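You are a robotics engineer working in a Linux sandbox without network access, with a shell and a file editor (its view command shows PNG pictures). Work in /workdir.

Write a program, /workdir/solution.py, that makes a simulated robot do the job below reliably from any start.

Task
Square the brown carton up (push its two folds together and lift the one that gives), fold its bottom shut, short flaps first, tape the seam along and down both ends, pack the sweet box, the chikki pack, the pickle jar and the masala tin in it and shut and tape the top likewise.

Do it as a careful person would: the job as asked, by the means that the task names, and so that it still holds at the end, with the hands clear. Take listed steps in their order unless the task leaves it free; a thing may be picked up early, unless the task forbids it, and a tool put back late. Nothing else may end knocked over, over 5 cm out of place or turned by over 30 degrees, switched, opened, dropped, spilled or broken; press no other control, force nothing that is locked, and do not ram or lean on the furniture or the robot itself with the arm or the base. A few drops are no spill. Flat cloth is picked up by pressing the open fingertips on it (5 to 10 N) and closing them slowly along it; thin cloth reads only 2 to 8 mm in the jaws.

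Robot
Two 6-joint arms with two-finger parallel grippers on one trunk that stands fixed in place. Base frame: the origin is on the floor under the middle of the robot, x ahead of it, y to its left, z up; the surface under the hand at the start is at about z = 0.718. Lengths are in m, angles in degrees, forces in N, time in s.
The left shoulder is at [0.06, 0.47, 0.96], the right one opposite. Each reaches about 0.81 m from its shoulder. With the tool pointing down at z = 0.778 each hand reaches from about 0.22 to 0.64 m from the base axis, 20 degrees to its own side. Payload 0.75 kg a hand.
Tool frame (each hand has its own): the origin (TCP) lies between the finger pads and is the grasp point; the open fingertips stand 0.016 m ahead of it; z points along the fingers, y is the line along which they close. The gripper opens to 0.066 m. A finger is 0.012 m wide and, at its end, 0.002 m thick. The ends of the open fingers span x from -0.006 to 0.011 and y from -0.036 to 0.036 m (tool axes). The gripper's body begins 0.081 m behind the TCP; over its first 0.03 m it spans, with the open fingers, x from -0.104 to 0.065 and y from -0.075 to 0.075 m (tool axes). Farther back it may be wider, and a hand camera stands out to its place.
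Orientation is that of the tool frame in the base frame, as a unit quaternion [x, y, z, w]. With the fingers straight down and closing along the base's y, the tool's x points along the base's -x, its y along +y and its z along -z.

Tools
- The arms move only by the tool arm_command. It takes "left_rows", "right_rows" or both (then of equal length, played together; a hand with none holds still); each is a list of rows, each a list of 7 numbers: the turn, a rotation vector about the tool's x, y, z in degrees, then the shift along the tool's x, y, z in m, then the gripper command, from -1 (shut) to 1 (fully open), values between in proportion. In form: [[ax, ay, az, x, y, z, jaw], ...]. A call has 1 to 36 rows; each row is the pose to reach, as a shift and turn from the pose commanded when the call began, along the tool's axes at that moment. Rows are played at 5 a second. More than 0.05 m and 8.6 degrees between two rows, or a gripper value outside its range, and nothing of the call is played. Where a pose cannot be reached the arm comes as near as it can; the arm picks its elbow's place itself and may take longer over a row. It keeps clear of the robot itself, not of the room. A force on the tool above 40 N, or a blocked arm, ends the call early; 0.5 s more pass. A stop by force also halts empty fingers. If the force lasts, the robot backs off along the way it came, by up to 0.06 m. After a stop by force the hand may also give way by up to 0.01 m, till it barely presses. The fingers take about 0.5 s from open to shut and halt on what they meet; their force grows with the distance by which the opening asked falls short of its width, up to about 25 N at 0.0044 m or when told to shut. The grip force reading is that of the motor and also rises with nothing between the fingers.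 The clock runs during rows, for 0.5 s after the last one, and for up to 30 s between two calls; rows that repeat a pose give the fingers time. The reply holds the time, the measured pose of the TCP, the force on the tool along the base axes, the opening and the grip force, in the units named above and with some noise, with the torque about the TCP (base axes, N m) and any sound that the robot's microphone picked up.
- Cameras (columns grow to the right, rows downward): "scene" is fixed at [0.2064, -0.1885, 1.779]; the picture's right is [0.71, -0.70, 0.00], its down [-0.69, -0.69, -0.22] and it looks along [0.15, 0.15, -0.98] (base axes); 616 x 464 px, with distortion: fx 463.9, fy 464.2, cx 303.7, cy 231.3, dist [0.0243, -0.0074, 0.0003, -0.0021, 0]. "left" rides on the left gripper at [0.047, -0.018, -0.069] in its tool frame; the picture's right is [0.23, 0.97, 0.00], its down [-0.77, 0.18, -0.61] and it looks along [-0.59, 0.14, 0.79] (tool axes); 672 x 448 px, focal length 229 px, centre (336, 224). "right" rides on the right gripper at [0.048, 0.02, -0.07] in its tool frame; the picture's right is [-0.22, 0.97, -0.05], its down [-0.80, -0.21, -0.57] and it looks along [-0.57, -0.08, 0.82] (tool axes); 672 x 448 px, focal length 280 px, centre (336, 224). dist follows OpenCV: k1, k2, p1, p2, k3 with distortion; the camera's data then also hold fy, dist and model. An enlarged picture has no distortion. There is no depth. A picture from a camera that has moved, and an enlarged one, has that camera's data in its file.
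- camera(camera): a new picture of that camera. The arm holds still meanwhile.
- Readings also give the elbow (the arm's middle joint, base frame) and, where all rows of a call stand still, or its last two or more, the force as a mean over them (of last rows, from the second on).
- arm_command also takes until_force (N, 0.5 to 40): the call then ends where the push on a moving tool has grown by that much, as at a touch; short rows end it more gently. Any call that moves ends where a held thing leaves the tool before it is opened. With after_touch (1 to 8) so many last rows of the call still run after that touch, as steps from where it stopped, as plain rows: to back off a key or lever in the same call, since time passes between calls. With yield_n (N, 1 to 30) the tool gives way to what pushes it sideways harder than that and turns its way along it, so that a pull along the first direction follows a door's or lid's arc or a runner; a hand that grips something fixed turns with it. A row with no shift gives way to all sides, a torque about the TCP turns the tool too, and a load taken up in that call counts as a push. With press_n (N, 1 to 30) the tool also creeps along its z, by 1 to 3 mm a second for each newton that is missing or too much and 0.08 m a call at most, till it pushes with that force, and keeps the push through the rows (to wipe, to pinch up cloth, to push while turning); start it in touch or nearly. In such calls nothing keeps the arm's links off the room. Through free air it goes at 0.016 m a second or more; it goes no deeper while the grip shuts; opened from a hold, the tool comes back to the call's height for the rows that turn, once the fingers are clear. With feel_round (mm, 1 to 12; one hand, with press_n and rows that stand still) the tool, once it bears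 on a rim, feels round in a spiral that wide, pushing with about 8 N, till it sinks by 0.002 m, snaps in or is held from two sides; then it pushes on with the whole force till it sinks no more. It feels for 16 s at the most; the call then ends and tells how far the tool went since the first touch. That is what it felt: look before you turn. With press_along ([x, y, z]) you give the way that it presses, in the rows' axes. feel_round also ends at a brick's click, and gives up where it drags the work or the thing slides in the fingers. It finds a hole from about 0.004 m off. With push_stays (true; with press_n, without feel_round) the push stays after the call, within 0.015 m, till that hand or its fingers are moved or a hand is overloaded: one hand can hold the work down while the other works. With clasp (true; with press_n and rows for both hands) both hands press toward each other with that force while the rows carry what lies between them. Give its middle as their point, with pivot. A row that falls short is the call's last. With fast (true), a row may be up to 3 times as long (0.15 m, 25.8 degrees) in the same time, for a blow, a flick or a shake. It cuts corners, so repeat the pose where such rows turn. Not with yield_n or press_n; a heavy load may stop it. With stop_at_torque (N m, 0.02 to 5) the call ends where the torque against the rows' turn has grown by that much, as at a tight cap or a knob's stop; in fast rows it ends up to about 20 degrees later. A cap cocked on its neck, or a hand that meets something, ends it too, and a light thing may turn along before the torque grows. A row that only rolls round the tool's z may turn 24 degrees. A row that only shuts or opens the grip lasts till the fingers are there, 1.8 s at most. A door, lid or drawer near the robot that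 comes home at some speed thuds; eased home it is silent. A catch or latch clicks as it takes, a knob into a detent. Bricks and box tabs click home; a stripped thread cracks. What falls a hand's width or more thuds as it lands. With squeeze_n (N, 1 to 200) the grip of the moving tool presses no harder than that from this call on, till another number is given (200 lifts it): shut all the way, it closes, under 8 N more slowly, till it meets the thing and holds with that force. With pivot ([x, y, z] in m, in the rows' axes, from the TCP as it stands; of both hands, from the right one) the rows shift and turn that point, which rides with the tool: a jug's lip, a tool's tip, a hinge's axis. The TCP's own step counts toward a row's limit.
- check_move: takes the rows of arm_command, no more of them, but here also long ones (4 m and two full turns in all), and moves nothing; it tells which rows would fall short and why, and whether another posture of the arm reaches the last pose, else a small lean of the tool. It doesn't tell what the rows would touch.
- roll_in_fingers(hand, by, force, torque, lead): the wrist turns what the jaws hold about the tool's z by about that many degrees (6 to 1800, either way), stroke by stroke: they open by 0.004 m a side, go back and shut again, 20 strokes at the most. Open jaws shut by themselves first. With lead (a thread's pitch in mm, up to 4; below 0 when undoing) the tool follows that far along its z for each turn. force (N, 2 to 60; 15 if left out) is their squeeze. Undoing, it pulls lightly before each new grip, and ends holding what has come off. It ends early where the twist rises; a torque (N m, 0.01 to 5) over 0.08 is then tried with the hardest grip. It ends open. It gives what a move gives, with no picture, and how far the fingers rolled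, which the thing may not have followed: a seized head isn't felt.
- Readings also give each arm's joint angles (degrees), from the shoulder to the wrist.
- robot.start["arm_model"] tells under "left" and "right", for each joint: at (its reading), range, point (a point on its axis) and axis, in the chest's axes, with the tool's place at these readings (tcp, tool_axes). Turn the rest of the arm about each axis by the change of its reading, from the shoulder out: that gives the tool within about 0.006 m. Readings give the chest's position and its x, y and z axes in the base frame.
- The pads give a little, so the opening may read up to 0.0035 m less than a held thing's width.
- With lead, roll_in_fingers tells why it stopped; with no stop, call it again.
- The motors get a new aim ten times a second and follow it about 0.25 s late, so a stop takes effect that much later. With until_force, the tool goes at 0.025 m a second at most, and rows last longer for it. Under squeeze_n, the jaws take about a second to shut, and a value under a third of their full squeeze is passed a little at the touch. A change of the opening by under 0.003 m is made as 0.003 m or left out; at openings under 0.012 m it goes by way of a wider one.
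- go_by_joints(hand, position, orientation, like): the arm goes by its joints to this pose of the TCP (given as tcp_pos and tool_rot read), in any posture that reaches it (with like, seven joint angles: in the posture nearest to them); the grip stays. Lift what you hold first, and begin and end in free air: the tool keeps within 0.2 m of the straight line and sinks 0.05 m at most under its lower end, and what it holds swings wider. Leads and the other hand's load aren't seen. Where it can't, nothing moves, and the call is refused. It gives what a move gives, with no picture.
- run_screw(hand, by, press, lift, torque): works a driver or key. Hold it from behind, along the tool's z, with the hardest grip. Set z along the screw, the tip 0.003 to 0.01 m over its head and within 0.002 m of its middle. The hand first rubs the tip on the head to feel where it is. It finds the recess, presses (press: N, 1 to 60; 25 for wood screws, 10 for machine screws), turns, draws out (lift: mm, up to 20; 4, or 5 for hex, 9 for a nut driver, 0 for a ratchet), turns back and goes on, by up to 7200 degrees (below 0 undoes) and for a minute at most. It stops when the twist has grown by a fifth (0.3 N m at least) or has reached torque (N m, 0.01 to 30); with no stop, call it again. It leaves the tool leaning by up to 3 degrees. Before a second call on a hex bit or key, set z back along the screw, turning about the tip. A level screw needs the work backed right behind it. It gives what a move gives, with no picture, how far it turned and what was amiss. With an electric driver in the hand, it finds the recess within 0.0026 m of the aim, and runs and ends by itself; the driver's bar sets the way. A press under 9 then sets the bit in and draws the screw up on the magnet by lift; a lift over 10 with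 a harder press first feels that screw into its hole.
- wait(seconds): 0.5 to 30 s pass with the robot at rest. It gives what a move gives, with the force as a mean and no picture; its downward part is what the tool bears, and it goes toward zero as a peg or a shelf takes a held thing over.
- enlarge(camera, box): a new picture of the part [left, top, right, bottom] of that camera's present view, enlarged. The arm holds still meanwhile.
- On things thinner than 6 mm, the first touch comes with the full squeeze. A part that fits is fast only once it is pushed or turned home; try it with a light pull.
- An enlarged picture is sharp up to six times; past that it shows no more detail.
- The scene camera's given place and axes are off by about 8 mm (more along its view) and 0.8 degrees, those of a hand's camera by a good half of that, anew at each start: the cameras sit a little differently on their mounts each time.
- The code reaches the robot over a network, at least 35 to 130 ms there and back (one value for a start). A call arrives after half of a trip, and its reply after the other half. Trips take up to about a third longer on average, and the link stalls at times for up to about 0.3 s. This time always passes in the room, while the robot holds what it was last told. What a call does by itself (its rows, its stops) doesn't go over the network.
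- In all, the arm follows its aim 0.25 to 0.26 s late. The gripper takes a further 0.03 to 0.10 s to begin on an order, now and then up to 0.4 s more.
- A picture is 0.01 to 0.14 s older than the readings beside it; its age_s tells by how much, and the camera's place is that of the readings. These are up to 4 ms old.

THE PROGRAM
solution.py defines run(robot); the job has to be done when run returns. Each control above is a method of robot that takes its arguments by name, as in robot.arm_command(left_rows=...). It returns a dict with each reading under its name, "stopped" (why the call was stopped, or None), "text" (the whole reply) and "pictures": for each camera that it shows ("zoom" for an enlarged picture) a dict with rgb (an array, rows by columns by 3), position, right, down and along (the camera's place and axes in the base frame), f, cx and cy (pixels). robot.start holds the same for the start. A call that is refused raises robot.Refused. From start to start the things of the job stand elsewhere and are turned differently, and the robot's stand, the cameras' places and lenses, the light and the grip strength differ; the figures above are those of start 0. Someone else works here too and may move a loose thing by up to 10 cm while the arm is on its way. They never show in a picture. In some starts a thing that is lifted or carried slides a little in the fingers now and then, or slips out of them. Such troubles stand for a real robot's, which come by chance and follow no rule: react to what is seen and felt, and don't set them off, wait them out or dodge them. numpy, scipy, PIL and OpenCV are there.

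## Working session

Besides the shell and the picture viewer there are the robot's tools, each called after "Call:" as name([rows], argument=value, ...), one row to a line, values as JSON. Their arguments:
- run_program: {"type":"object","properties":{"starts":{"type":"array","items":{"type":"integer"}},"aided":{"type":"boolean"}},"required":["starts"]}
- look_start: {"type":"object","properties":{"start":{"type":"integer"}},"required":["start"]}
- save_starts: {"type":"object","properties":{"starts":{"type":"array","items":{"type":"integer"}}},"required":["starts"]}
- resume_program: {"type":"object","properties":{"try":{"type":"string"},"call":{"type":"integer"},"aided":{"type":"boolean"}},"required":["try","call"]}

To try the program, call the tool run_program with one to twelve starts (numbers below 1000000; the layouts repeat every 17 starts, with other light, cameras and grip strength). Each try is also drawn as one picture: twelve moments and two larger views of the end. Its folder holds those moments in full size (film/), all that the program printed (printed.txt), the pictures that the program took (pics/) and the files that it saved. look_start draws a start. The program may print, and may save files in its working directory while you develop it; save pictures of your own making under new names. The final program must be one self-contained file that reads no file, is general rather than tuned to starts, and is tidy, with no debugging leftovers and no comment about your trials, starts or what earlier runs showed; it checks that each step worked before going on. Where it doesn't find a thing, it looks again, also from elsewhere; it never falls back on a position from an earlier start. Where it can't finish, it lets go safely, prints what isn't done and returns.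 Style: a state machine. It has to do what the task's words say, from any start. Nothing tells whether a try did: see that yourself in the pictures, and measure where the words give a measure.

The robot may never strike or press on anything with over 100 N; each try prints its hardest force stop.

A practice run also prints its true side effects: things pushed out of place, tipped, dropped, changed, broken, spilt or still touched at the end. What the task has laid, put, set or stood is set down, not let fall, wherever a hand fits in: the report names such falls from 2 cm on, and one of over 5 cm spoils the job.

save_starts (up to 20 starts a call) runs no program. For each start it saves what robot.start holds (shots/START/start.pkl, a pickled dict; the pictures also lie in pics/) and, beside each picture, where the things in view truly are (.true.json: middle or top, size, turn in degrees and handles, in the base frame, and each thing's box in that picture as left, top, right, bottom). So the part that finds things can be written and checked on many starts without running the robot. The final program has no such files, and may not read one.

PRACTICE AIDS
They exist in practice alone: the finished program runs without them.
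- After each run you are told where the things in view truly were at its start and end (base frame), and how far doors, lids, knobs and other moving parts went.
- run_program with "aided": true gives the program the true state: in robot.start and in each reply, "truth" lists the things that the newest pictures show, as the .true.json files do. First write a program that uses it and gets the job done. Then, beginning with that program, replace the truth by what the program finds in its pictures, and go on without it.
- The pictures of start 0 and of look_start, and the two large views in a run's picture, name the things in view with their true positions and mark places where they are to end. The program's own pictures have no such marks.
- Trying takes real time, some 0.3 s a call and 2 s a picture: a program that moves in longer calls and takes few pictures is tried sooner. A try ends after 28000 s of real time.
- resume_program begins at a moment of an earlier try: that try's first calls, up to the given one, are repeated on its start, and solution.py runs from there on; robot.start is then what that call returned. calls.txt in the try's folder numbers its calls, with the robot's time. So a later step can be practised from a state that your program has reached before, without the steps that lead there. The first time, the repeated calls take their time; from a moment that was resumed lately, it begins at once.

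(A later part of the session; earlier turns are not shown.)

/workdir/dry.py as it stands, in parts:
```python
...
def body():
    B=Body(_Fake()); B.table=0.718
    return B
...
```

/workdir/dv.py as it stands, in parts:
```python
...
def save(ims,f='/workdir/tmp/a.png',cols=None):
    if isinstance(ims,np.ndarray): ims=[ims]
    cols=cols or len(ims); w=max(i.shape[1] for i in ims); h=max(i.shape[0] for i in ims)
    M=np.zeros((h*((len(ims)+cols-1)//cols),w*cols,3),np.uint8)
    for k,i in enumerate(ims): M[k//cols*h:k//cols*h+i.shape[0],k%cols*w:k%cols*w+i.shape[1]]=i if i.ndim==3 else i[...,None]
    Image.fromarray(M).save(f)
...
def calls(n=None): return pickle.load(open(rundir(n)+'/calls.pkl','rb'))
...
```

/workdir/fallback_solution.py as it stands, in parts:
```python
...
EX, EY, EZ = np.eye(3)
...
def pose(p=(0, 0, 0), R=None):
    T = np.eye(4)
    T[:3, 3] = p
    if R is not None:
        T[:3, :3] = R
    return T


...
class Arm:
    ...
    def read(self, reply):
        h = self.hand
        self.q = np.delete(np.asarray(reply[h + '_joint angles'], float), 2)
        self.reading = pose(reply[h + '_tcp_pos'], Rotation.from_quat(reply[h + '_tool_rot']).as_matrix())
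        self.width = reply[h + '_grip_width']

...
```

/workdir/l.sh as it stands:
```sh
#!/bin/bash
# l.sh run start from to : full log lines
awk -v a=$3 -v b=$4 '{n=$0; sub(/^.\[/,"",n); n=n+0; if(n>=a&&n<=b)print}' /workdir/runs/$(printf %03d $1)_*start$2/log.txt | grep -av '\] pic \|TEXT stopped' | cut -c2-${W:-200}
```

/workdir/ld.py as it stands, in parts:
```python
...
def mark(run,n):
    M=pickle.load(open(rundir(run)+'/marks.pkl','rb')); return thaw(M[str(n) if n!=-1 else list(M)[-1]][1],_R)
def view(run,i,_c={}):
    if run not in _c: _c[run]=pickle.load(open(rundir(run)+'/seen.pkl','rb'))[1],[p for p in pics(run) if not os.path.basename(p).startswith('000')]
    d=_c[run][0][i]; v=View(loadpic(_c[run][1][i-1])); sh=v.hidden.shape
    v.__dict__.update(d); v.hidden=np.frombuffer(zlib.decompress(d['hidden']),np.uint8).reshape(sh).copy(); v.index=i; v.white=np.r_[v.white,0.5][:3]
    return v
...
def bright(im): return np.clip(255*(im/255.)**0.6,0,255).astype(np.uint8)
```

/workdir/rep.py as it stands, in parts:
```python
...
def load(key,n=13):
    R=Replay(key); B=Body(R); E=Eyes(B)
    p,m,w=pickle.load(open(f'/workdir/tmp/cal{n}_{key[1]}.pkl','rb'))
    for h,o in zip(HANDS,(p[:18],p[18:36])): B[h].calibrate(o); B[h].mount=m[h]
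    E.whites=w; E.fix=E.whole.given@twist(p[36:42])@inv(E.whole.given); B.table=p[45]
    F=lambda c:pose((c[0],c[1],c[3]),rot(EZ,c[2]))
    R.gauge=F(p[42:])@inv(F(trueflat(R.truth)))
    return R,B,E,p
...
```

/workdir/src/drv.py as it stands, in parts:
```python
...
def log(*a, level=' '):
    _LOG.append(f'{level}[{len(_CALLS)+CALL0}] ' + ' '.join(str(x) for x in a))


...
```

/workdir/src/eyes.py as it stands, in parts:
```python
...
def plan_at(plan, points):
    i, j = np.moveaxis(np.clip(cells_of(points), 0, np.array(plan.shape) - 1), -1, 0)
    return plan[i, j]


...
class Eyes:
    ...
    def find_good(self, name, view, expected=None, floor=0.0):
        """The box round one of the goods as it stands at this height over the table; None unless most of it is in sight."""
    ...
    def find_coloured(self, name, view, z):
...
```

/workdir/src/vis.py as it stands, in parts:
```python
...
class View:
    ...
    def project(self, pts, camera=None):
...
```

```bash
cd /workdir && for d in runs/07[056]_*; do echo -n "$(basename $d) "; grep -a '\] crease L' $d/log.txt | sed -E 's/.*crease L\([^)]*\)e(\([^)]*\))(w[0-9]+)F\([^)]*\) R\([^)]*\)e(\([^)]*\))(w[0-9]+).*(L[TB]F=1[0-9]+).*(R[TB]F=1[0-9]+).*/\1\2 \3\4 \5 \6/' | cut -c1-60 | tr '\n' '|'; echo; done; sed -n 1,341p src/arms.py
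```

```text
070_start102 (2 1 -3)w6 (2 -1 -1)w6 LBF=172 RBF=172|(-1 1 -5)w7 (0 -2 -8)w7 LTF=172 RTF=172|
070_start104 (-1 2 -6)w7 (-0 1 -0)w6 LBF=172 RBF=172|
070_start105 (1 2 -2)w7 (1 0 -0)w7 LBF=172 RBF=172|(-1 2 -5)w7 (1 0 -8)w7 LTF=172 RTF=172|
070_start107 (1 2 -4)w7 (1 0 -2)w7 LBF=172 RBF=172|(1 1 -5)w7 (1 -1 -8)w7 LTF=172 RTF=172|
070_start108 
070_start109 (1 2 -1)w6 (2 -2 -0)w7 LBF=172 RBF=172|(-2 2 -5)w7 (-1 -1 -8)w7 LTF=172 RTF=172|
070_start110 
070_start111 (1 1 -1)w6 (2 -1 -1)w6 LBF=172 RBF=172|
070_start112 (1 1 -3)w7 (0 -1 -2)w7 LBF=172 RBF=172|(-2 1 -5)w7 (0 -2 -9)w7 LTF=172 RTF=172|
070_start113 (-0 0 -3)w6 (1 -2 -1)w6 LBF=172 RBF=172|(-1 1 -4)w7 (1 -2 -8)w7 LTF=172 RTF=172|
070_start116 (0 -1 -2)w6 (0 -1 -2)w6 LBF=172 RBF=172|(-2 2 -6)w7 (-3 1 -9)w7 LTF=172 RTF=172|
070_start117 (1 1 -1)w6 (1 -2 -2)w6 LBF=172 RBF=172|
075_start114 (1 1 -1)w6 (0 -1 -2)w7 LBF=172 RBF=172|(-1 2 -5)w7 (-1 -2 -9)w7 LTF=172 RTF=172|
075_start115 (-0 0 -3)w7 (1 -1 -2)w7 LBF=172 RBF=172|(-2 1 -4)w7 (-1 -2 -9)w7 LTF=172 RTF=172|
075_start118 (0 1 -2)w6 (2 -2 -2)w6 LBF=172 RBF=172|(-1 2 -6)w7 (-0 -1 -8)w7 LTF=172 RTF=172|
076_start104 (1 0 -3)w6 (1 -1 -2)w7 LBF=172 RBF=172|
076_start108 (-1 1 -3)w6 (1 -2 -2)w6 LBF=172 RBF=172|(-2 1 -5)w7 (-0 -2 -11)w7 LTF=172 RTF=172|
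076_start110 (0 0 -3)w6 (0 -1 -1)w6 LBF=172 RBF=172|(-2 2 -4)w7 (-0 -0 -8)w7 LTF=172 RTF=172|
076_start111 (0 1 -1)w6 (2 -1 -1)w6 LBF=172 RBF=172|
076_start117 (2 1 -1)w6 (1 -2 -3)w6 LBF=172 RBF=172|(-2 2 -5)w7 (-0 -0 -9)w7 LTF=172 RTF=172|
076_start222 (1 1 -2)w6 (1 -1 -2)w7 LBF=172 RBF=172|(-2 1 -4)w7 (-1 -2 -8)w7 LTF=172 RTF=172|
076_start224 (1 0 -3)w6 (3 -1 0)w6 LBF=172 RBF=172|(-1 2 -5)w7 (-1 -1 -7)w7 LTF=172 RTF=172|
076_start245 (0 2 -2)w6 (2 -0 -1)w6 LBF=172 RBF=172|(-1 3 -6)w7 (-2 1 -6)w12 LTF=164 RTF=172|(-1 2 -6)w7 (-1 -1 -9)w7 LTF=172 RTF=172|
076_start253 (1 -0 -1)w6 (0 -1 -3)w7 LBF=172 RBF=172|(-1 1 -4)w7 (-2 0 -8)w13 LTF=164 RTF=172|(-1 1 -4)w7 (-3 -1 -10)w13 LTF=164 RTF=172|(-1 1 -6)w7 (-2 -0 -10)w12 LTF=165 RTF=172|


# ---------------------------------------------------------------- the arms

class Trouble(Exception):
    """A step did not go as planned."""


TIP = vec(0.004, 0.0, 0.016)
TIP_FRONT, TIP_BACK = vec(0.0093, 0.0, 0.016), vec(-0.001, 0.0, 0.016)  # the corners toward and away from the camera
OPEN = 0.066
TABLE = 0.72
STIFFNESS = vec(220, 160, 400, 55, 120, 23)
PLATFORM = (pose((-0.1, 0, 0.81)), vec(0.28, 0.61, 0.025))


def twist(p):
    return pose(p[:3], cv2.Rodrigues(np.radians(p[3:6]))[0])


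def hand_balls(width):
    """Balls (x, y, z, radius) that fill the gripper, in the tool's axes."""
    balls = [(0.054, 0, -0.082, 0.017), (0.03, 0, -0.09, 0.012), (-0.03, 0, -0.1, 0.016), (-0.055, 0, -0.125, 0.018),
             (-0.075, 0, -0.122, 0.026), (-0.097, 0, -0.113, 0.026), (0, 0, -0.125, 0.034), (0, 0, -0.16, 0.034)]
    balls += [(0, y, -0.092, 0.024) for y in (-0.058, -0.03, 0, 0.03, 0.058)]
    finger = [(0.004, 0.001, 0.012, 0.004), (0.004, 0.004, 0.001, 0.008), (0.003, 0.008, -0.013, 0.011),
              (0.01, 0.012, -0.03, 0.011), (-0.007, 0.012, -0.03, 0.011), (0.016, 0.016, -0.053, 0.015), (-0.015, 0.016, -0.055, 0.015)]
    return np.array(balls + [(x, s * (y + width / 2), z, r) for x, y, z, r in finger for s in (1, -1)])


def box_gap(balls, box):
    """The least distance from balls to a box, given as its pose and half sizes."""
    d = np.abs((balls[:, :3] - box[0][:3, 3]) @ box[0][:3, :3]) - box[1]
    return (np.linalg.norm(np.maximum(d, 0), axis=1) + np.minimum(d.max(1), 0) - balls[:, 3]).min()


def ball_gap(a, b):
    return (np.linalg.norm(a[:, None, :3] - b[:, :3], axis=2) - a[:, None, 3] - b[:, 3]).min()


class Arm:
    """One arm: its readings, how it truly stands, and how it answers a command."""

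    def __init__(self, hand):
        self.hand = hand
        self.calibrate(np.zeros(18))
        self.bracket = self.mount = np.eye(4)
        self.jaw = 1.0
        self.way = np.zeros(6)
        self.trim = np.zeros(6)
        self.weight = (0.0, np.zeros(3))
        self.push = (np.zeros(3), TIP)
        self.held = np.zeros((0, 4))
        self.sure = False

    def calibrate(self, p):
        at = pose(shoulder(self.hand))
        self.base, self.zero, self.flange = at @ twist(p[:6]) @ inv(at), p[6:12], twist(p[12:18])

    def read(self, reply):
        h = self.hand
        self.q = np.delete(np.asarray(reply[h + '_joint angles'], float), 2)
        self.reading = pose(reply[h + '_tcp_pos'], Rotation.from_quat(reply[h + '_tool_rot']).as_matrix())
        self.width = reply[h + '_grip_width']

    def tool_at(self, q):
        return self.base @ forward(self.hand, q + self.zero)[0] @ self.flange

    def truly(self, q, reading):
        return self.base @ forward(self.hand, q + self.zero)[0] @ inv(forward(self.hand, q)[0]) @ reading @ self.flange

    @property
    def tool(self):
        """Where the tool truly is."""
        return self.truly(self.q, self.reading)

    @property
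    def aim(self):
        """Where the tool is meant to be."""
        return self.tool_at(self.goal)

    def solutions(self, T):
        found = postures(self.hand, inv(self.base) @ T @ inv(self.flange))
        return [q - self.zero for q in found if slack(q - self.zero) > 1.5 and q[2] > 20]

    def follow(self, poses, q):
        """The joint path through poses from q on, or None where the arm can't keep to it."""
        path = []
        for T in poses:
            found = self.solutions(T)
            if not found:
                return None
            near = min(found, key=lambda s: np.abs(s - q).sum())
            if np.abs(near - q).max() > 45:
                return None
            path.append(q := near)
        return path

    def balls(self, q, width=None):
        T, elbow, wrist = forward(self.hand, q + self.zero)
        own = np.vstack([hand_balls(self.width if width is None else width), self.held])
        links = [(*(elbow + (wrist - elbow) * t), r) for t, r in ((0, 0.055), (0.2, 0.04), (0.4, 0.03), (0.6, 0.035), (0.8, 0.042), (1, 0.042))]
        balls = np.vstack([np.c_[apply(T, own[:, :3]), own[:, 3]], links])
        balls[:, :3] = apply(self.base, balls[:, :3])
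        return balls

    def least_rows(self, path):
        """For each step of a path. A stretched elbow with a load has to move slowly, or its friction reads as a blow."""
        elbow = np.array([self.goal, *path])[:, 2]
        return np.maximum(bool(self.weight[0]) * np.abs(np.diff(elbow)) / np.interp(elbow[:-1], (44, 52, 62, 75), (1.2, 2.5, 6, 12)), 1)

    def order(self, q):
        """The pose to command so that the soft, rubbing joints come to q, bearing the load and the push."""
        self.way = np.clip(self.way + (q - self.goal) / 0.15, -1, 1)
        self.trim *= math.exp(-np.abs(q - self.goal).max() / 25)
        self.goal = q
        T, elbow, wrist = forward(self.hand, q)
        top, side = shoulder(self.hand), SIDE[self.hand]
        out = rot(EZ, -side * q[0]) @ EX
        fore = unit(wrist - elbow)
        pitch = np.cross(EZ, out)
        lever = out @ (elbow - top + 0.65 * (wrist - elbow) + 0.06 * T[:3, 2])
        sag = vec(0, 3.7 * lever, 1.0 * out @ (wrist - elbow), 0, 0.2 * out @ T[:3, 2], 0)
        rub = vec(0.14, 0.29 + 2.1 * abs(lever), 0.33, 0.15, 0.25, 0.1)
        joints = zip((-side * EZ, pitch, pitch, -side * fore, rot(fore, -side * q[3]) @ pitch, -side * T[:3, 2]),
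                     (top, top, elbow, wrist, wrist, wrist))
        efforts = [(self.weight[0] * EZ, apply(T, self.weight[1])), (self.push[0], apply(T, self.push[1]))]
        torque = np.array([sum(axis @ np.cross(at - point, force) for force, at in efforts) for axis, point in joints])
        return forward(self.hand, q - sag + rub * self.way + self.trim + np.degrees(torque / STIFFNESS))[0]


class Body:
    """Both arms, moved in true base coordinates."""

    def __init__(self, robot):
        self.robot = robot
        self.arms = {h: Arm(h) for h in HANDS}
        self.table = TABLE
        self.things = {}
        self.sounds = ''
        self.take(robot.start)
        for arm in self.arms.values():
            self.guess_command(arm)

    def __getitem__(self, hand):
        return self.arms[hand]

    def take(self, reply):
        self.reply = reply
        self.sounds += f"{reply.get('heard') or ''} "
        for arm in self.arms.values():
            arm.read(reply)

    @staticmethod
    def guess_command(arm):
        arm.goal, arm.way, arm.trim, arm.sure = arm.q, np.zeros(6), np.zeros(6), False
        arm.push = (np.zeros(3), TIP)
        arm.command = arm.order(arm.q)

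    def rest(self, seconds=0.5):
        self.take(self.robot.wait(seconds=seconds))

    def play(self, paths, **options):
        """Send joint paths of equal length, one row for each posture unless the step is too long."""
        least = np.max([self[h].least_rows(path) for h, path in paths.items()], 0)
        orders = {h: [self[h].command] + [self[h].order(q) for q in path] for h, path in paths.items()}
        rows = {h: [] for h in paths}
        for i, n in enumerate(least):
            n = math.ceil(max(max(n, d / 0.048, a / 8.3) for d, a in (gap(o[i], o[i + 1]) for o in orders.values())))
            for h, o in orders.items():
                rows[h] += [blend(o[i], o[i + 1], (k + 1) / n) for k in range(n)]
        count = len(next(iter(rows.values())))
        size = math.ceil(count / math.ceil(count / 36))
        for first in range(0, count, size):
            args = {}
            for h in rows:
                steps = [inv(self[h].command) @ T for T in rows[h][first:first + size]]
                args[h + '_rows'] = [np.r_[rotvec(D[:3, :3]), D[:3, 3], self[h].jaw].tolist() for D in steps]
            self.take(self.robot.arm_command(**args, **options))
            for h in rows:
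                self[h].command = rows[h][first:first + size][-1]
            stopped = self.reply['stopped']
            if stopped or 'out of reach' in self.reply['text']:
                for h in rows:
                    self.guess_command(self[h])
                    if stopped:
                        self[h].command = self[h].reading
                raise Trouble(f'a move was stopped: {stopped}' if stopped else 'a move fell short')

    def by_joints(self, hand, q):
        """A short hop that also tells the arm its posture."""
        arm = self[hand]
        T = arm.order(q)
        try:
            self.take(self.robot.go_by_joints(hand=hand, position=T[:3, 3].tolist(), like=np.insert(q, 2, 0).tolist(),
                                              orientation=Rotation.from_matrix(T[:3, :3]).as_quat().tolist()))
            arm.command, arm.sure = T, True
        except self.robot.Refused:
            self.play({hand: [q]})

    def move(self, left=None, right=None, speed=0.08, spin=30.0, settle=0.0, **options):
        """Straight moves through the given poses, both hands in step."""
        ways = {h: [p] if isinstance(p, np.ndarray) else list(p) for h, p in zip(HANDS, (left, right)) if p is not None}
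        legs = max(map(len, ways.values()))
        ways = {h: [self[h].aim] + w + w[-1:] * (legs - len(w)) for h, w in ways.items()}
        poses = {h: [] for h in ways}
        for i in range(legs):
            n = max(1, *(math.ceil(5 * max(d / speed, a / spin) - 0.2) for d, a in (gap(w[i], w[i + 1]) for w in ways.values())))
            for h, w in ways.items():
                poses[h] += [blend(w[i], w[i + 1], (k + 1) / n) for k in range(n)]
        paths = {h: self[h].follow(p, self[h].goal) for h, p in poses.items()}
        for h, path in paths.items():
            if path is None:
                raise Trouble(f'the {h} hand cannot reach along its path')
        self.play(paths, **options)
        if settle:
            self.settle(*ways, within=settle)

    def settle(self, *hands, within=0.0015):
        """In free air, trim the command until the hands are where they are meant to be."""
        for _ in range(3):
            off = [h for h in hands if gap(self[h].tool, self[h].aim)[0] > within]
            if not off:
                break
            for h in off:
                arm = self[h]
                path = arm.follow([arm.tool], arm.q)
                miss = arm.goal - (path[0] if path and abs(arm.q[4]) > 10 else arm.q)
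                arm.way = np.where(np.abs(miss) > 0.12, np.sign(miss), arm.way)
                arm.trim = np.clip(arm.trim + 0.8 * miss * (np.abs(miss) > 0.12), -2, 2)
            self.play({h: [self[h].goal] * 2 for h in off})

    def grip(self, opening, *hands, squeeze=200):
        """Set the jaws while the hands stand still."""
        jaw = min(2 * opening / OPEN - 1, 1.0)
        hands = [h for h in hands if self[h].jaw != jaw]
        for h in hands:
            self[h].jaw = jaw
        if hands:
            self.play({h: [self[h].goal] * (4 if opening else 7) for h in hands}, squeeze_n=squeeze)

    def bear(self, hand, force=(0, 0, 0), at=TIP):
        """From the next move on, lean on what the tool's point `at` touches with about this force."""
        self[hand].push = (np.asarray(force, float), at)

    def room(self, hand, q, width=None, skip=(), also=()):
        """The least distance between the arm in posture q and everything else."""
        balls = self[hand].balls(q, width)
        other = self[HANDS[hand == 'left']]
        gaps = [box_gap(balls, box) for name, boxes in self.things.items() if name not in skip for box in boxes]
        gaps += [box_gap(balls, PLATFORM) - 0.005, *(box_gap(balls, box) for box in also)]
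        if 'table' not in skip:
            gaps.append((balls[:, 2] - balls[:, 3]).min() - self.table)
        if 'arm' not in skip:
            gaps.append(ball_gap(balls, other.balls(other.goal)) - 0.01)
        return min(gaps)

    def route(self, hand, goal, margin=0.03):
        """Postures between which the arm can swing freely, from where it is to the goal."""
        start = self[hand].goal
        ends = [(q, min(self.room(hand, q), margin) - 0.003) for q in (start, goal)]

        def free(a, b):
            n = math.ceil(np.abs((b - a) * (1, 1, 1, 0.4, 0.5, 0.4)).max() / 2.5)
            for k in sorted(range(1, n + 1), key=lambda k: -(k & -k)):
                q = a + (b - a) * k / n
                if self.room(hand, q) < min(margin, *(room + 0.0008 * np.abs(q - end).max() for end, room in ends)):
                    return False
            return True

        if free(start, goal):
            return [start, goal]
        rng = np.random.default_rng(0)
        reached = ([[start]], [[goal]])
        for attempt in range(900):
            side = attempt % 2
            way = reached[side][rng.integers(len(reached[side])) if attempt > 60 else 0]
            toward = (goal, start)[side] - way[-1]
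            q = way[-1] + toward * rng.uniform(0, 0.7) + rng.normal(0, 1, 6) * vec(10, 8, 10, 15, 15, 15) * min(0.3 + attempt / 80, 2.5)
            q[1] -= rng.uniform(0, 25)
            q = np.clip(q, np.maximum(JOINT_LO + 5, vec(-60, -45, 25, -175, -175, -175)), np.minimum(JOINT_HI - 5, vec(95, 65, 150, 175, 175, 175)))
            if not free(way[-1], q):
                continue
            reached[side].append(way + [q])
            for rest in sorted(reached[1 - side], key=lambda w: np.abs(w[-1] - q).sum())[:3]:
                if free(q, rest[-1]):
                    whole = (way + [q] + rest[::-1])[::1 - 2 * side]
                    short = [0]
                    while short[-1] < len(whole) - 1:
                        i = short[-1]
                        short.append(next(j for j in range(len(whole) - 1, i, -1) if j == i + 1 or free(whole[i], whole[j])))
                    return [whole[i] for i in short]
        raise Trouble(f'no free way for the {hand} arm')

    def posture_for(self, hand, poses):
        """The joint path through these poses that suits the arm best, or None."""
        arm = self[hand]
        fine = [poses[0]]
        for A, B in zip(poses, poses[1:]):
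            d, a = gap(A, B)
            n = max(1, math.ceil(max(d / 0.02, a / 8)))
            fine += [blend(A, B, (k + 1) / n) for k in range(n)]
        paths = [p for p in (arm.follow(fine, q) for q in arm.solutions(poses[0])) if p]
        return min(paths, key=lambda p: np.abs(p[0] - arm.goal).sum() + 2 * abs(p[0][3]) - 60 * min(12, *map(slack, p)), default=None)

    def can(self, hand, poses, skip=(), margin=0.002, also=(), elbow=30):
        """Whether the open hand can go through these poses with ease, touching only the table and what is skipped."""
        path = self.posture_for(hand, poses)
        return bool(path) and all(slack(q) > 4 and q[2] > elbow for q in path) and all(
            self.room(hand, q, OPEN, (*skip, 'table', 'arm'), also) > margin for q in path[::-1])

    def travel(self, hand, target, then=()):
        """Go round everything to a pose, in a posture from which the poses in `then` can follow; or to a posture."""
        arm = self[hand]
        if target.ndim == 2:
            path = self.posture_for(hand, [target, *then])
            if path is None:
                raise Trouble(f'the {hand} hand cannot reach its work')
            target = path[0]
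        if np.abs(target - arm.goal).max() < 0.01:
            return
        if not arm.sure and self.room(hand, arm.goal) > 0.02:
            self.by_joints(hand, arm.goal)
        stops = self.route(hand, target)
        pace = 0.6 if len(arm.held) else 1.0
        path = []
        for a, b in zip(stops, stops[1:]):
            probes = [forward(hand, a + (b - a) * k / 6)[0] for k in range(7)]
            worst = max(max(d / 0.044, t / 7.8) for d, t in map(gap, probes, probes[1:]))
            n = max(1, math.ceil(max(6 * worst, np.abs(b - a).max() / 10) / pace))
            path += [a + (b - a) * k / n for k in [0.4, *range(1, n), n - 0.3, n]]
        # rows can't take the wrist through its straight posture
        for k, (bent, part) in enumerate(itertools.groupby(path + path[-1:], lambda q: abs(q[4]) > 7)):
            part = list(part)
            if bent and k or not bent and part[-1] is path[-1]:
                self.by_joints(hand, part[0 if bent else -1])
            if bent:
                self.play({hand: part})
        if np.abs(arm.q - arm.goal).max() > 12 or gap(arm.tool, arm.aim)[0] > 0.025:
            self.guess_command(arm)
            raise Trouble(f'the {hand} arm did not arrive')
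```

```bash
cd /workdir && cat ld.py && export OMP_NUM_THREADS=1 OPENBLAS_NUM_THREADS=1 && grep -an 'LONG,\|FLAP\b.*=\|ON_BOTTOM' src/vis.py | head -5 && python3 - <<'E'
import pickle,numpy as np
np.set_printoptions(precision=1,suppress=True,linewidth=200)
for run in ('076_start253','076_start245','076_start117','075_start114'):
    C=pickle.load(open(f'runs/{run}/calls.pkl','rb'))
    n=[int(l[2:].split(']')[0]) for l in open(f'runs/{run}/log.txt') if '] crease L' in l][1]
    T={}
    print(run)
    for i,(name,kw,r) in enumerate(C[:n+1],1):
        for t in r.get('truth',[]): T[t['name']]=(i,t)
        if i in (n-8,n-1,n,n+1):
            c=np.mean([T[k][1]['centre'] for k in ('brown carton','brown carton right wall','brown carton back wall','brown carton left wall')],0); y=np.radians(T['brown carton'][1]['yaw']+180)
            R=np.array([[np.cos(y),np.sin(y),0],[-np.sin(y),np.cos(y),0],[0,0,1]])
            s=''
            for k in T:
                if 'chikki' in k or k=='brown carton left top flap':
                    j,t=T[k]; s+=f" {k[-8:]} @{j} {R@(np.array(t['centre'])-c)*1000} yaw{t['yaw']-np.degrees(y):.0f} tilt{t['tilt']:.0f} size{np.array(t['size'])*1000}"
            print(i,s, r.get('right_grip_width'), r.get('right_grasp_force'))
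E
```

```text
"""exec this: offline access to a run's marks and perception records with the CURRENT sources"""
exec(open('/workdir/dv.py').read())
for _p in ('kin','vis','arms','eyes','job','drv'): exec(compile(open(f'/workdir/src/{_p}.py').read(),f'/workdir/src/{_p}.py','exec'))
CALL0=0; cv2.setNumThreads(1)
class _R:
    class Refused(Exception): pass
def mark(run,n):
    M=pickle.load(open(rundir(run)+'/marks.pkl','rb')); return thaw(M[str(n) if n!=-1 else list(M)[-1]][1],_R)
def view(run,i,_c={}):
    if run not in _c: _c[run]=pickle.load(open(rundir(run)+'/seen.pkl','rb'))[1],[p for p in pics(run) if not os.path.basename(p).startswith('000')]
    d=_c[run][0][i]; v=View(loadpic(_c[run][1][i-1])); sh=v.hidden.shape
    v.__dict__.update(d); v.hidden=np.frombuffer(zlib.decompress(d['hidden']),np.uint8).reshape(sh).copy(); v.index=i; v.white=np.r_[v.white,0.5][:3]
    return v
def seen(run,name):
    """(call, state, (args, result, table, gauge, truth, fresh, tools))"""
    class U(pickle.Unpickler):
        def persistent_load(self,k): return k if isinstance(k,int) else globals().get(k)
    return [(c,st,U(io.BytesIO(zlib.decompress(base64.b64decode(b)))).load()) for n,c,st,b in pickle.load(open(rundir(run)+'/seen.pkl','rb'))[0] if n==name]
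def bright(im): return np.clip(255*(im/255.)**0.6,0,255).astype(np.uint8)
5:LONG, WIDE, BOARD, FLAP = 0.22, 0.15, 0.0037, 0.0755
7:ON_FLAPS, ON_BOTTOM = 2 * LONG_RIM + FLAP, 2 * LONG_RIM + 0.0025
076_start253Traceback (most recent call last):
  File "<stdin>", line 16, in <module>
KeyError: 'yaw'
```

```bash
cd /workdir && cat > tmp/cr.py <<'E'
import pickle,numpy as np,sys
np.set_printoptions(precision=1,suppress=True,linewidth=200)
for run in sys.argv[1:]:
    C=pickle.load(open(f'runs/{run}/calls.pkl','rb'))
    ns=[int(l[2:].split(']')[0]) for l in open(f'runs/{run}/log.txt') if '] crease L' in l]
    if len(ns)<2: continue
    n=ns[1]
    T={}
    print(run,end=' ')
    for i,(name,kw,r) in enumerate(C[:n+1],1):
        for t in r.get('truth',[]):
            if 'yaw' in t: T[t['name']]=(i,t)
        if i in (n-8,n):
            c=np.mean([T[k][1]['centre'] for k in ('brown carton','brown carton right wall','brown carton back wall','brown carton left wall')],0); y=np.radians(T['brown carton'][1]['yaw']+180)
            R=np.array([[np.cos(y),np.sin(y),0],[-np.sin(y),np.cos(y),0],[0,0,1]])
            for k in T:
                if 'chikki' in k:
                    j,t=T[k]; print(f"@{j-n} {R@(np.array(t['centre'])-c)*1000} y{(t['yaw']-np.degrees(y))%180:.0f} t{t['tilt']:.0f}",end=' ')
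    print(np.array(t['size'] if 'chikki' in t['name'] else next(T[k][1]['size'] for k in T if 'chikki' in k))*1000, C[n-1][2].get('right_grip_width'), C[n-1][2].get('right_grasp_force'),C[n-1][2].get('left_grasp_force'))
E
python3 tmp/cr.py $(cd runs; ls -d 07[056]*)
```

```text
070_start102 Traceback (most recent call last):
  File "/workdir/tmp/cr.py", line 14, in <module>
    c=np.mean([T[k][1]['centre'] for k in ('brown carton','brown carton right wall','brown carton back wall','brown carton left wall')],0); y=np.radians(T['brown carton'][1]['yaw']+180)
               ~^^^
KeyError: 'brown carton right wall'
```

```bash
cd /workdir && sed -i "s/if 'yaw' in t: T/if 'yaw' in t or 'wall' in t['name']: T/" tmp/cr.py && python3 tmp/cr.py $(cd runs; ls -d 07[056]*)
```

```text
070_start102 @-8 [ 60.2  -0.5 -36. ] y90 t0 @0 [ 58.8   0.9 -36. ] y91 t0 [89. 50. 28.] 0.0073 26.1 25.6
070_start105 @-8 [ 58.4   1.5 -37. ] y91 t0 @0 [ 57.2   1.1 -37. ] y89 t0 [84. 47. 26.] 0.0073 32.5 33.0
070_start107 @-8 [ 61.4   2.9 -35. ] y90 t0 @0 [ 60.8   1.6 -35. ] y89 t0 [85. 47. 29.] 0.0073 22.9 23.3
070_start109 @-8 [ 61.9  -0.4 -36. ] y90 t0 @0 [ 60.3   0.1 -36. ] y90 t0 [90. 50. 30.] 0.0073 21.0 20.8
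070_start112 @-8 [ 55.9  -1.5 -35. ] y89 t0 @0 [ 56.1  -1.4 -35. ] y90 t0 [96. 53. 30.] 0.0074 24.1 24.4
070_start113 @-8 [ 60.3  -2.5 -36. ] y91 t0 @0 [ 60.9  -2.1 -36. ] y92 t0 [83. 46. 29.] 0.0071 33.1 34.1
070_start116 @-8 [ 61.5  -3.7 -37. ] y90 t0 @0 [ 60.9  -2.8 -37. ] y90 t0 [88. 49. 26.] 0.0071 33.4 33.1
075_start114 @-8 [ 62.2   0.3 -36. ] y90 t0 @0 [ 62.6   0.4 -36. ] y90 t0 [84. 47. 28.] 0.0074 21.9 22.4
075_start115 @-8 [ 62.3   0.6 -35. ] y90 t0 @0 [ 61.4   1.6 -36. ] y90 t0 [86. 48. 29.] 0.0074 32.6 33.3
075_start118 @-8 [ 64.   -1.4 -37. ] y91 t0 @0 [ 65.1  -0.7 -37. ] y91 t0 [95. 53. 27.] 0.0072 29.1 29.2
076_start108 @-8 [ 59.6   0.7 -35. ] y90 t0 @0 [ 61.7   0.1 -35. ] y90 t0 [87. 48. 30.] 0.0073 33.3 32.4
076_start110 @-8 [ 62.5   1.8 -37. ] y91 t0 @0 [ 61.9   2.3 -37. ] y90 t0 [93. 52. 27.] 0.0071 23.1 23.1
076_start117 @-8 [ 59.6   0.7 -36. ] y90 t0 @0 [ 59.7   0.4 -36. ] y90 t0 [95. 53. 29.] 0.0072 33.1 32.9
076_start222 @-8 [ 63.1  -3.7 -36. ] y90 t0 @0 [ 62.2  -2.9 -36. ] y90 t0 [90. 50. 27.] 0.0073 33.1 33.0
076_start224 @-8 [ 57.5  -0.1 -37. ] y90 t0 @0 [ 56.5  -0.2 -37. ] y90 t0 [84. 47. 26.] 0.0073 30.3 29.9
076_start245 @-8 [ 61.4   1.9 -36. ] y91 t0 @0 [ 63.5   1.9 -34. ] y91 t4 [90. 50. 30.] 0.0117 33.0 33.2
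076_start253 @-8 [ 62.5  -2.2 -36. ] y91 t0 @0 [ 63.   -2.1 -35. ] y91 t2 [95. 53. 29.] 0.0126 32.8 33.0
```

```bash
cd /workdir && export OMP_NUM_THREADS=1 OPENBLAS_NUM_THREADS=1 && W=120 ./l.sh 76 111 490 524 | grep -a 'spot' ; grep -a 'spot.*pickle' runs/076_start111/log.txt | cut -c1-60 | head -30 | tr '\n' ';'; sed -n 1,307p src/vis.py | grep -n '' | sed -n '95,215p' | cut -d: -f2-
```

```text
[499]   spot p138 sweet box (2 0 -2) 0
[499]   spot p138 chikki pack (3 -0 -3) 0
[499]   spot p138 pickle jar False
[499]   spot p138 masala tin (1 0 -2) 34
[500]   spot p139 pickle jar False
[501]   spot p140 pickle jar False
[502]   spot p141 pickle jar False
[504]   spot p142 pickle jar False
[508]   spot p143 pickle jar False
[512]   spot p144 pickle jar False
[514]   spot p145 pickle jar False
[516]   spot p146 pickle jar False
[518]   spot p147 pickle jar False
[520]   spot p148 pickle jar False
[522]   spot p149 pickle jar False
[524]   spot p150 pickle jar False
 [58]   spot p20 pickle jar (0 2 0) 19; [76]   spot p24 pickle jar (0 2 0) 19; [95]   spot p28 pickle jar (0 2 0) 19; [97]   spot p29 pickle jar (0 1 0) 19; [100]   spot p30 pickle jar (0 1 0) 19; [113]   spot p32 pickle jar (-0 1 0) 18; [138]   spot p38 pickle jar (-0 1 0) 18; [168]   spot p52 pickle jar (-0 1 0) 18; [499]   spot p138 pickle jar False; [500]   spot p139 pickle jar False; [501]   spot p140 pickle jar False; [502]   spot p141 pickle jar False; [504]   spot p142 pickle jar False; [508]   spot p143 pickle jar False; [512]   spot p144 pickle jar False; [514]   spot p145 pickle jar False; [516]   spot p146 pickle jar False; [518]   spot p147 pickle jar False; [520]   spot p148 pickle jar False; [522]   spot p149 pickle jar False; [524]   spot p150 pickle jar False; [526]   spot p151 pickle jar False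; [527]   spot p152 pickle jar False; [528]   spot p153 pickle jar False; [529]   spot p154 pickle jar False; [531]   spot p155 pickle jar False; [535]   spot p156 pickle jar False; [539]   spot p157 pickle jar False; [541]   spot p158 pickle jar False; [543]   spot p159 pickle jar False;        self.rgb = np.asarray(picture['rgb']).astype(np.float32)
        self.focal = vec(picture['f'], picture.get('fy', picture['f']))
        self.centre = vec(picture['cx'], picture['cy']) - 0.5
        self.dist = picture.get('dist')
        u, _, vt = np.linalg.svd(np.column_stack([picture[k] for k in ('right', 'down', 'along')]))
        self.given = pose(picture['position'], u @ vt)
        self.pose = self.given
        self.white = vec(0, 0, 1)
        self.hidden = np.zeros(self.rgb.shape[:2], np.uint8)
        logs = np.log(cv2.GaussianBlur(self.rgb, (0, 0), 0.8) + 4.0)
        self.tint = logs[..., :2] - logs[..., 1:]

    def project(self, pts, camera=None):
        c = apply(inv(self.pose if camera is None else camera), pts)
        xy = c[..., :2] / np.maximum(c[..., 2:], 0.004)
        if self.dist is not None:
            k1, k2, p1, p2, k3 = self.dist
            x, y = xy[..., 0], xy[..., 1]
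            r = np.minimum(x * x + y * y, 2.0)
            g = 1 + r * (k1 + r * (k2 + r * k3))
            xy = np.stack([x * g + 2 * p1 * x * y + p2 * (r + 2 * x * x),
                           y * g + p1 * (r + 2 * y * y) + 2 * p2 * x * y], -1)
        return xy * self.focal + self.centre

    def rays(self, px):
        xy = (np.asarray(px, float).reshape(-1, 2) - self.centre) / self.focal
        if self.dist is not None:
            xy = cv2.undistortPoints(xy[:, None], np.eye(3), np.asarray(self.dist, float))[:, 0]
        return np.c_[xy, np.ones(len(xy))] @ self.pose[:3, :3].T

    def hide(self, part, margin=4):
        """Mark what a convex part covers."""
        pts = (part[:, None, None] + (part[:, None] - part[:, None, None]) * np.linspace(0, 0.5, 12)[:, None]).reshape(-1, 3)
        pts = pts[apply(inv(self.pose), pts)[:, 2] > 0.005]
        if len(pts) > 2:
            hull = cv2.convexHull(np.clip(self.project(pts), -2e4, 2e4).astype(np.int32))
            cv2.fillPoly(self.hidden, [hull], 1)
            cv2.polylines(self.hidden, [hull], True, 1, 2 * margin)

    def hide_balls(self, balls):
        for ball, px, own in zip(balls, self.project(balls[:, :3]), apply(inv(self.pose), balls[:, :3])):
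            if own[2] > ball[3] and np.abs(px).max() < 3000:
                cv2.circle(self.hidden, px.astype(int), int(self.focal[0] * ball[3] * np.linalg.norm(own) / own[2] ** 2) + 2, 1, -1)

    def on_level(self, px, z):
        d, o = self.rays(px), self.pose[:3, 3]
        return o + d * ((z - o[2]) / d[:, 2:])


def sample(image, px, outside=0.0):
    px = np.clip(px, -3e4, 3e4).astype(np.float32)
    return cv2.remap(image, px[..., 0], px[..., 1], cv2.INTER_LINEAR, borderMode=cv2.BORDER_CONSTANT, borderValue=outside)


def on_edges(parts, ends, t):
    points = np.vstack(parts)
    return points[ends[:, 0]] * (1 - t) + points[ends[:, 1]] * t


def outline(view, parts, camera, spacing=5.0):
    """Points on the outline of convex parts: the two corners they lie between, how far along, pixel and normal."""
    h, w = view.hidden.shape
    back = inv(camera)
    hulls, found, first = [], [], 0
    for k, part in enumerate(parts):
        depth = apply(back, part)[:, 2]
        px = view.project(part, camera)
        ring = cv2.convexHull(px.astype(np.float32), returnPoints=False)[:, 0]
        side = px[np.roll(ring, -1)] - px[ring]
        length = np.linalg.norm(side, axis=1) + 1e-9
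        normal = np.c_[side[:, 1], -side[:, 0]] / length[:, None]
        hulls.append((normal, (normal * px[ring]).sum(1)))
        for i, j, n, size in zip(ring, np.roll(ring, -1), normal, length):
            count = min(int(size / spacing + 0.6), 150)
            if count and min(depth[i], depth[j]) > 0.004:
                s = (np.arange(count) + 0.5) / count
                t = s * depth[i] / (s * depth[i] + (1 - s) * depth[j])
                found.append(np.c_[np.full((count, 3), (k, first + i, first + j)), t, np.tile(n, (count, 1))])
        first += len(part)
    if not found:
        return np.zeros((0, 2), int), np.zeros((0, 1)), np.zeros((0, 2)), np.zeros((0, 2))
    found = np.vstack(found)
    ends, t, normal = found[:, 1:3].astype(int), found[:, 3:4], found[:, 4:]
    px = view.project(on_edges(parts, ends, t), camera)
    keep = (px > 3).all(1) & (px < (w - 4, h - 4)).all(1)
    for k, (n, c) in enumerate(hulls):
        for out in (0.3, 4.0):
            keep &= (found[:, 0] == k) | (((px + out * normal) @ n.T - c).max(1) > 0)
    return ends[keep], t[keep], px[keep], normal[keep]


def find_edges(view, member, px, normal, reach):
    """Along each normal, the place where the thing's colour ends, and whether there is one."""
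    band = 4
    steps = np.arange(-reach - band - 1, reach + band + 2)
    line = px[:, None] + steps[None, :, None] * normal[:, None]
    total = np.cumsum(sample(member, line), 1)
    at = np.arange(band + 1, len(steps) - band - 1)
    drop = (total[:, at - 1] - total[:, at - 1 - band] - total[:, at + band] + total[:, at]) / band
    blocked = ndimage.maximum_filter1d(sample(view.hidden, line, 1), 2 * band + 1, axis=1)[:, at] > 0
    drop[blocked] = 0
    best = np.argmax(drop * (1 - 0.3 * (steps[at] / reach) ** 2), 1)
    rows = np.arange(len(px))
    fine = steps[at][best][:, None] + np.arange(-3.5, 3.6, 0.5)
    colour = sample(view.rgb, px[:, None] + fine[..., None] * normal[:, None])
    change = np.linalg.norm(colour[:, 2:] - colour[:, :-2], axis=2)
    change = np.maximum(change - 0.6 * change.max(1, keepdims=True), 0) + 1e-6
    offset = (fine[:, 1:-1] * change).sum(1) / change.sum(1)
    return px + offset[:, None] * normal, drop[rows, best] > 0.35, ~blocked[:, reach]


def fit_outline(model, start, spread, sights, reaches=(24, 12, 6, 4), guess=None):
    """Fit a shape's parameters to its outline in some pictures; returns them and the share of the outline that fits.

    sights pairs views with colour maps, and model(p) gives the convex parts and the camera's pose for each."""
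    start, spread = np.asarray(start, float), np.asarray(spread, float)
    x = np.zeros(len(start)) if guess is None else (guess - start) / spread
    for reach in reaches:
        edges, seen = [], 0
        for (view, member), (parts, camera) in zip(sights, model(start + x * spread)):
            ends, t, px, normal = outline(view, parts, camera)
```

```bash
cd /workdir && export OMP_NUM_THREADS=1 OPENBLAS_NUM_THREADS=1 && sed -n '236,307p' src/vis.py; cat tmp/cm.py; python3 tmp/cm.py 76:111:52:yellow_map 76:111:138:yellow_map 76:111:144:yellow_map
```

```text
        J = np.column_stack([(misses(x + 1e-3 * e) - r) / 1e-3 for e in np.eye(len(x))])
        step = np.zeros(len(x))
        for soft in (4, 2, 1, 1):
            weight = 0.25 / (scale ** 2 + ((r + J @ step) / soft) ** 2)
            step = np.linalg.solve(J.T @ (J * weight[:, None]) + np.eye(len(x)), -J.T @ (weight * r) - x)
        x = x + step
    return x, misses(x)


def ramp(x, lo, hi):
    return np.clip((x - lo) / (hi - lo), 0, 1).astype(np.float32)


def tints(view):
    """How much redder than green, and greener than blue, each pixel is than the table."""
    return np.moveaxis(view.tint - view.white[:2].astype(np.float32), 2, 0)


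def filled(view, depth):
    """The patches of a colour with their print filled in, summed over several depths of it, as glints pale it and neighbours mirror it."""
    total = np.zeros(depth.shape, np.float32)
    span = int(0.002 * view.focal[0] / max(view.pose[2, 3] - 0.75, 0.1)) * 2 + 5
    for level, weight in ((0.22, 0.55), (0.4, 0.25), (0.65, 0.25), (0.95, 0.25)):
        patches = cv2.morphologyEx(cv2.medianBlur((depth > level) & (1 - view.hidden), 3), cv2.MORPH_CLOSE, np.ones((span, span)))
        for contour in cv2.findContours(patches, cv2.RETR_EXTERNAL, cv2.CHAIN_APPROX_SIMPLE)[0]:
            cv2.fillPoly(patches, [cv2.convexHull(contour)], 1)
        total += np.maximum(cv2.erode(patches, np.ones((3, 3))), depth > level) * np.float32(weight)
    return total


def card_map(view):
    a, b = tints(view)
    return ramp((a + b) / view.white[2], 0.4, 0.88) * ramp(b, 0.05, 0.15) * ramp(a, 0.04, 0.12) * ramp(-a, -0.7, -0.55)


def tape_map(view):
    a, b = tints(view)
    return ramp(a, 0.27, 0.34) * ramp(b, 0.3, 0.45) * ramp(-a, -0.7, -0.55)


def roll_map(view):
    """The glossy roll is browner than what lies behind it, and where it glints, still darker."""
    a, b = tints(view)
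    return np.clip(1.5 * (a + b), 0, 1.2) - np.log(cv2.GaussianBlur(view.rgb[..., 2], (0, 0), 0.8) + 10)


def red_map(view):
    a, b = tints(view)
    return ramp(a - b, 0.2, 0.45) * ramp(a, 0.3, 0.55) * ramp(b + 0.2 * a, -0.04, 0.02)


def pink_map(view):
    a, b = tints(view)
    pure = ndimage.minimum_filter(b + 0.2 * a, 5) < -0.02
    return filled(view, 1.25 * a * (pure & (b < 0.2 * a)))


def blue_map(view):
    a, b = tints(view)
    return filled(view, np.minimum(-a - b, -3 * b))


def yellow_map(view):
    a, b = tints(view)
    return ramp(b - 2.5 * a, 0.05, 0.3) * ramp(b, 0.45, 0.7) * ramp(a, -0.1, 0.0)


def print_map(view):
    """Where the picture is busy with print."""
    light = np.log(view.rgb.mean(2) + 4)
    strokes = cv2.morphologyEx(light, cv2.MORPH_GRADIENT, np.ones((3, 3))) > 0.25
    return cv2.morphologyEx(strokes.astype(np.float32), cv2.MORPH_CLOSE, cv2.getStructuringElement(cv2.MORPH_ELLIPSE, (25, 25)))
"""cm.py run:start:p:map ... : pictures beside their colour maps"""
exec(open('ld.py').read())
ims=[]
for a in sys.argv[1:]:
    r,s,i,cm=a.split(':'); v=view((int(r),int(s)),int(i)); m=np.clip(globals()[cm+'_map'](v)*0.75,0,1)
    ims+=[cv2.resize(x,(300,200),interpolation=cv2.INTER_AREA) for x in (bright(v.rgb),np.dstack([m*255,m*255,np.maximum(m,v.hidden*0.5)*255]).astype(np.uint8))]
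save(ims,cols=4)Traceback (most recent call last):
  File "/workdir/tmp/cm.py", line 5, in <module>
    r,s,i,cm=a.split(':'); v=view((int(r),int(s)),int(i)); m=np.clip(globals()[cm+'_map'](v)*0.75,0,1)
                                                                     ~~~~~~~~~^^^^^^^^^^^
KeyError: 'yellow_map_map'
```

View /workdir/tmp/a.png

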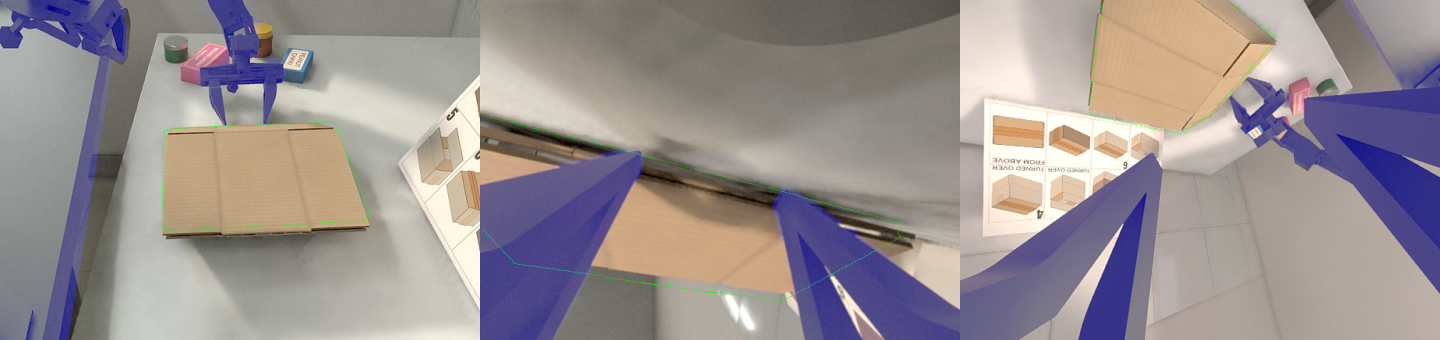

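```bash
cd /workdir && export OMP_NUM_THREADS=1 OPENBLAS_NUM_THREADS=1 && python3 tmp/cm.py 76:111:138:yellow 76:111:142:yellow && python3 - <<'E'
exec(open('ld.py').read())
run=(76,111); J=mark(run,-1); E=J.eyes
print(plan_at(E.inside,J.bench.frames['pickle jar'][:3,3]), J.bench.frames['pickle jar'][:3,3])
for i in (138,142):
    v=view(run,i)
    print(E.find_coloured('pickle jar',v,J.body.table) is not None, E.find_good('pickle jar',v) is not None)
E
```

```text
Traceback (most recent call last):
  File "<stdin>", line 2, in <module>
AttributeError: 'tuple' object has no attribute 'eyes'
```

View /workdir/tmp/a.png

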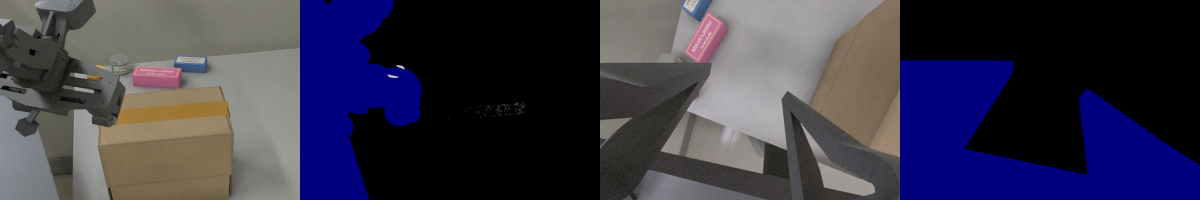

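```bash
cd /workdir && export OMP_NUM_THREADS=1 OPENBLAS_NUM_THREADS=1 && python3 - <<'E'
exec(open('ld.py').read())
run=(76,111); J=mark(run,-1)[0]; E=J.eyes
P=J.bench.frames['pickle jar'][:3,3]; ims=[]
for i in range(142,151):
    v=view(run,i); px=v.project(P+0.028*EZ)
    print(i,v.pose[:3,3].round(2),px.round(), E.find_coloured('pickle jar',v,J.body.table) is not None)
    im=bright(v.rgb).copy(); cv2.circle(im,px.astype(int),25,(255,0,0),3); ims.append(cv2.resize(im,(240,160),interpolation=cv2.INTER_AREA))
save(ims,cols=5)
E
```

```text
142 [0.37 0.11 1.03] [173. 205.] False
143 [0.45 0.12 0.94] [-9372. 15154.] False
144 [0.46 0.45 1.09] [228. -16.] False
145 [0.45 0.31 1.13] [236.  -5.] True
146 [0.43 0.02 1.04] [1074.  405.] False
147 [0.57 0.24 0.98] [298. 259.] False
148 [0.24 0.25 0.98] [381. -48.] False
149 [0.48 0.12 0.92] [ -1615. -12470.] False
150 [0.45 0.56 1.13] [227. 201.] True
```

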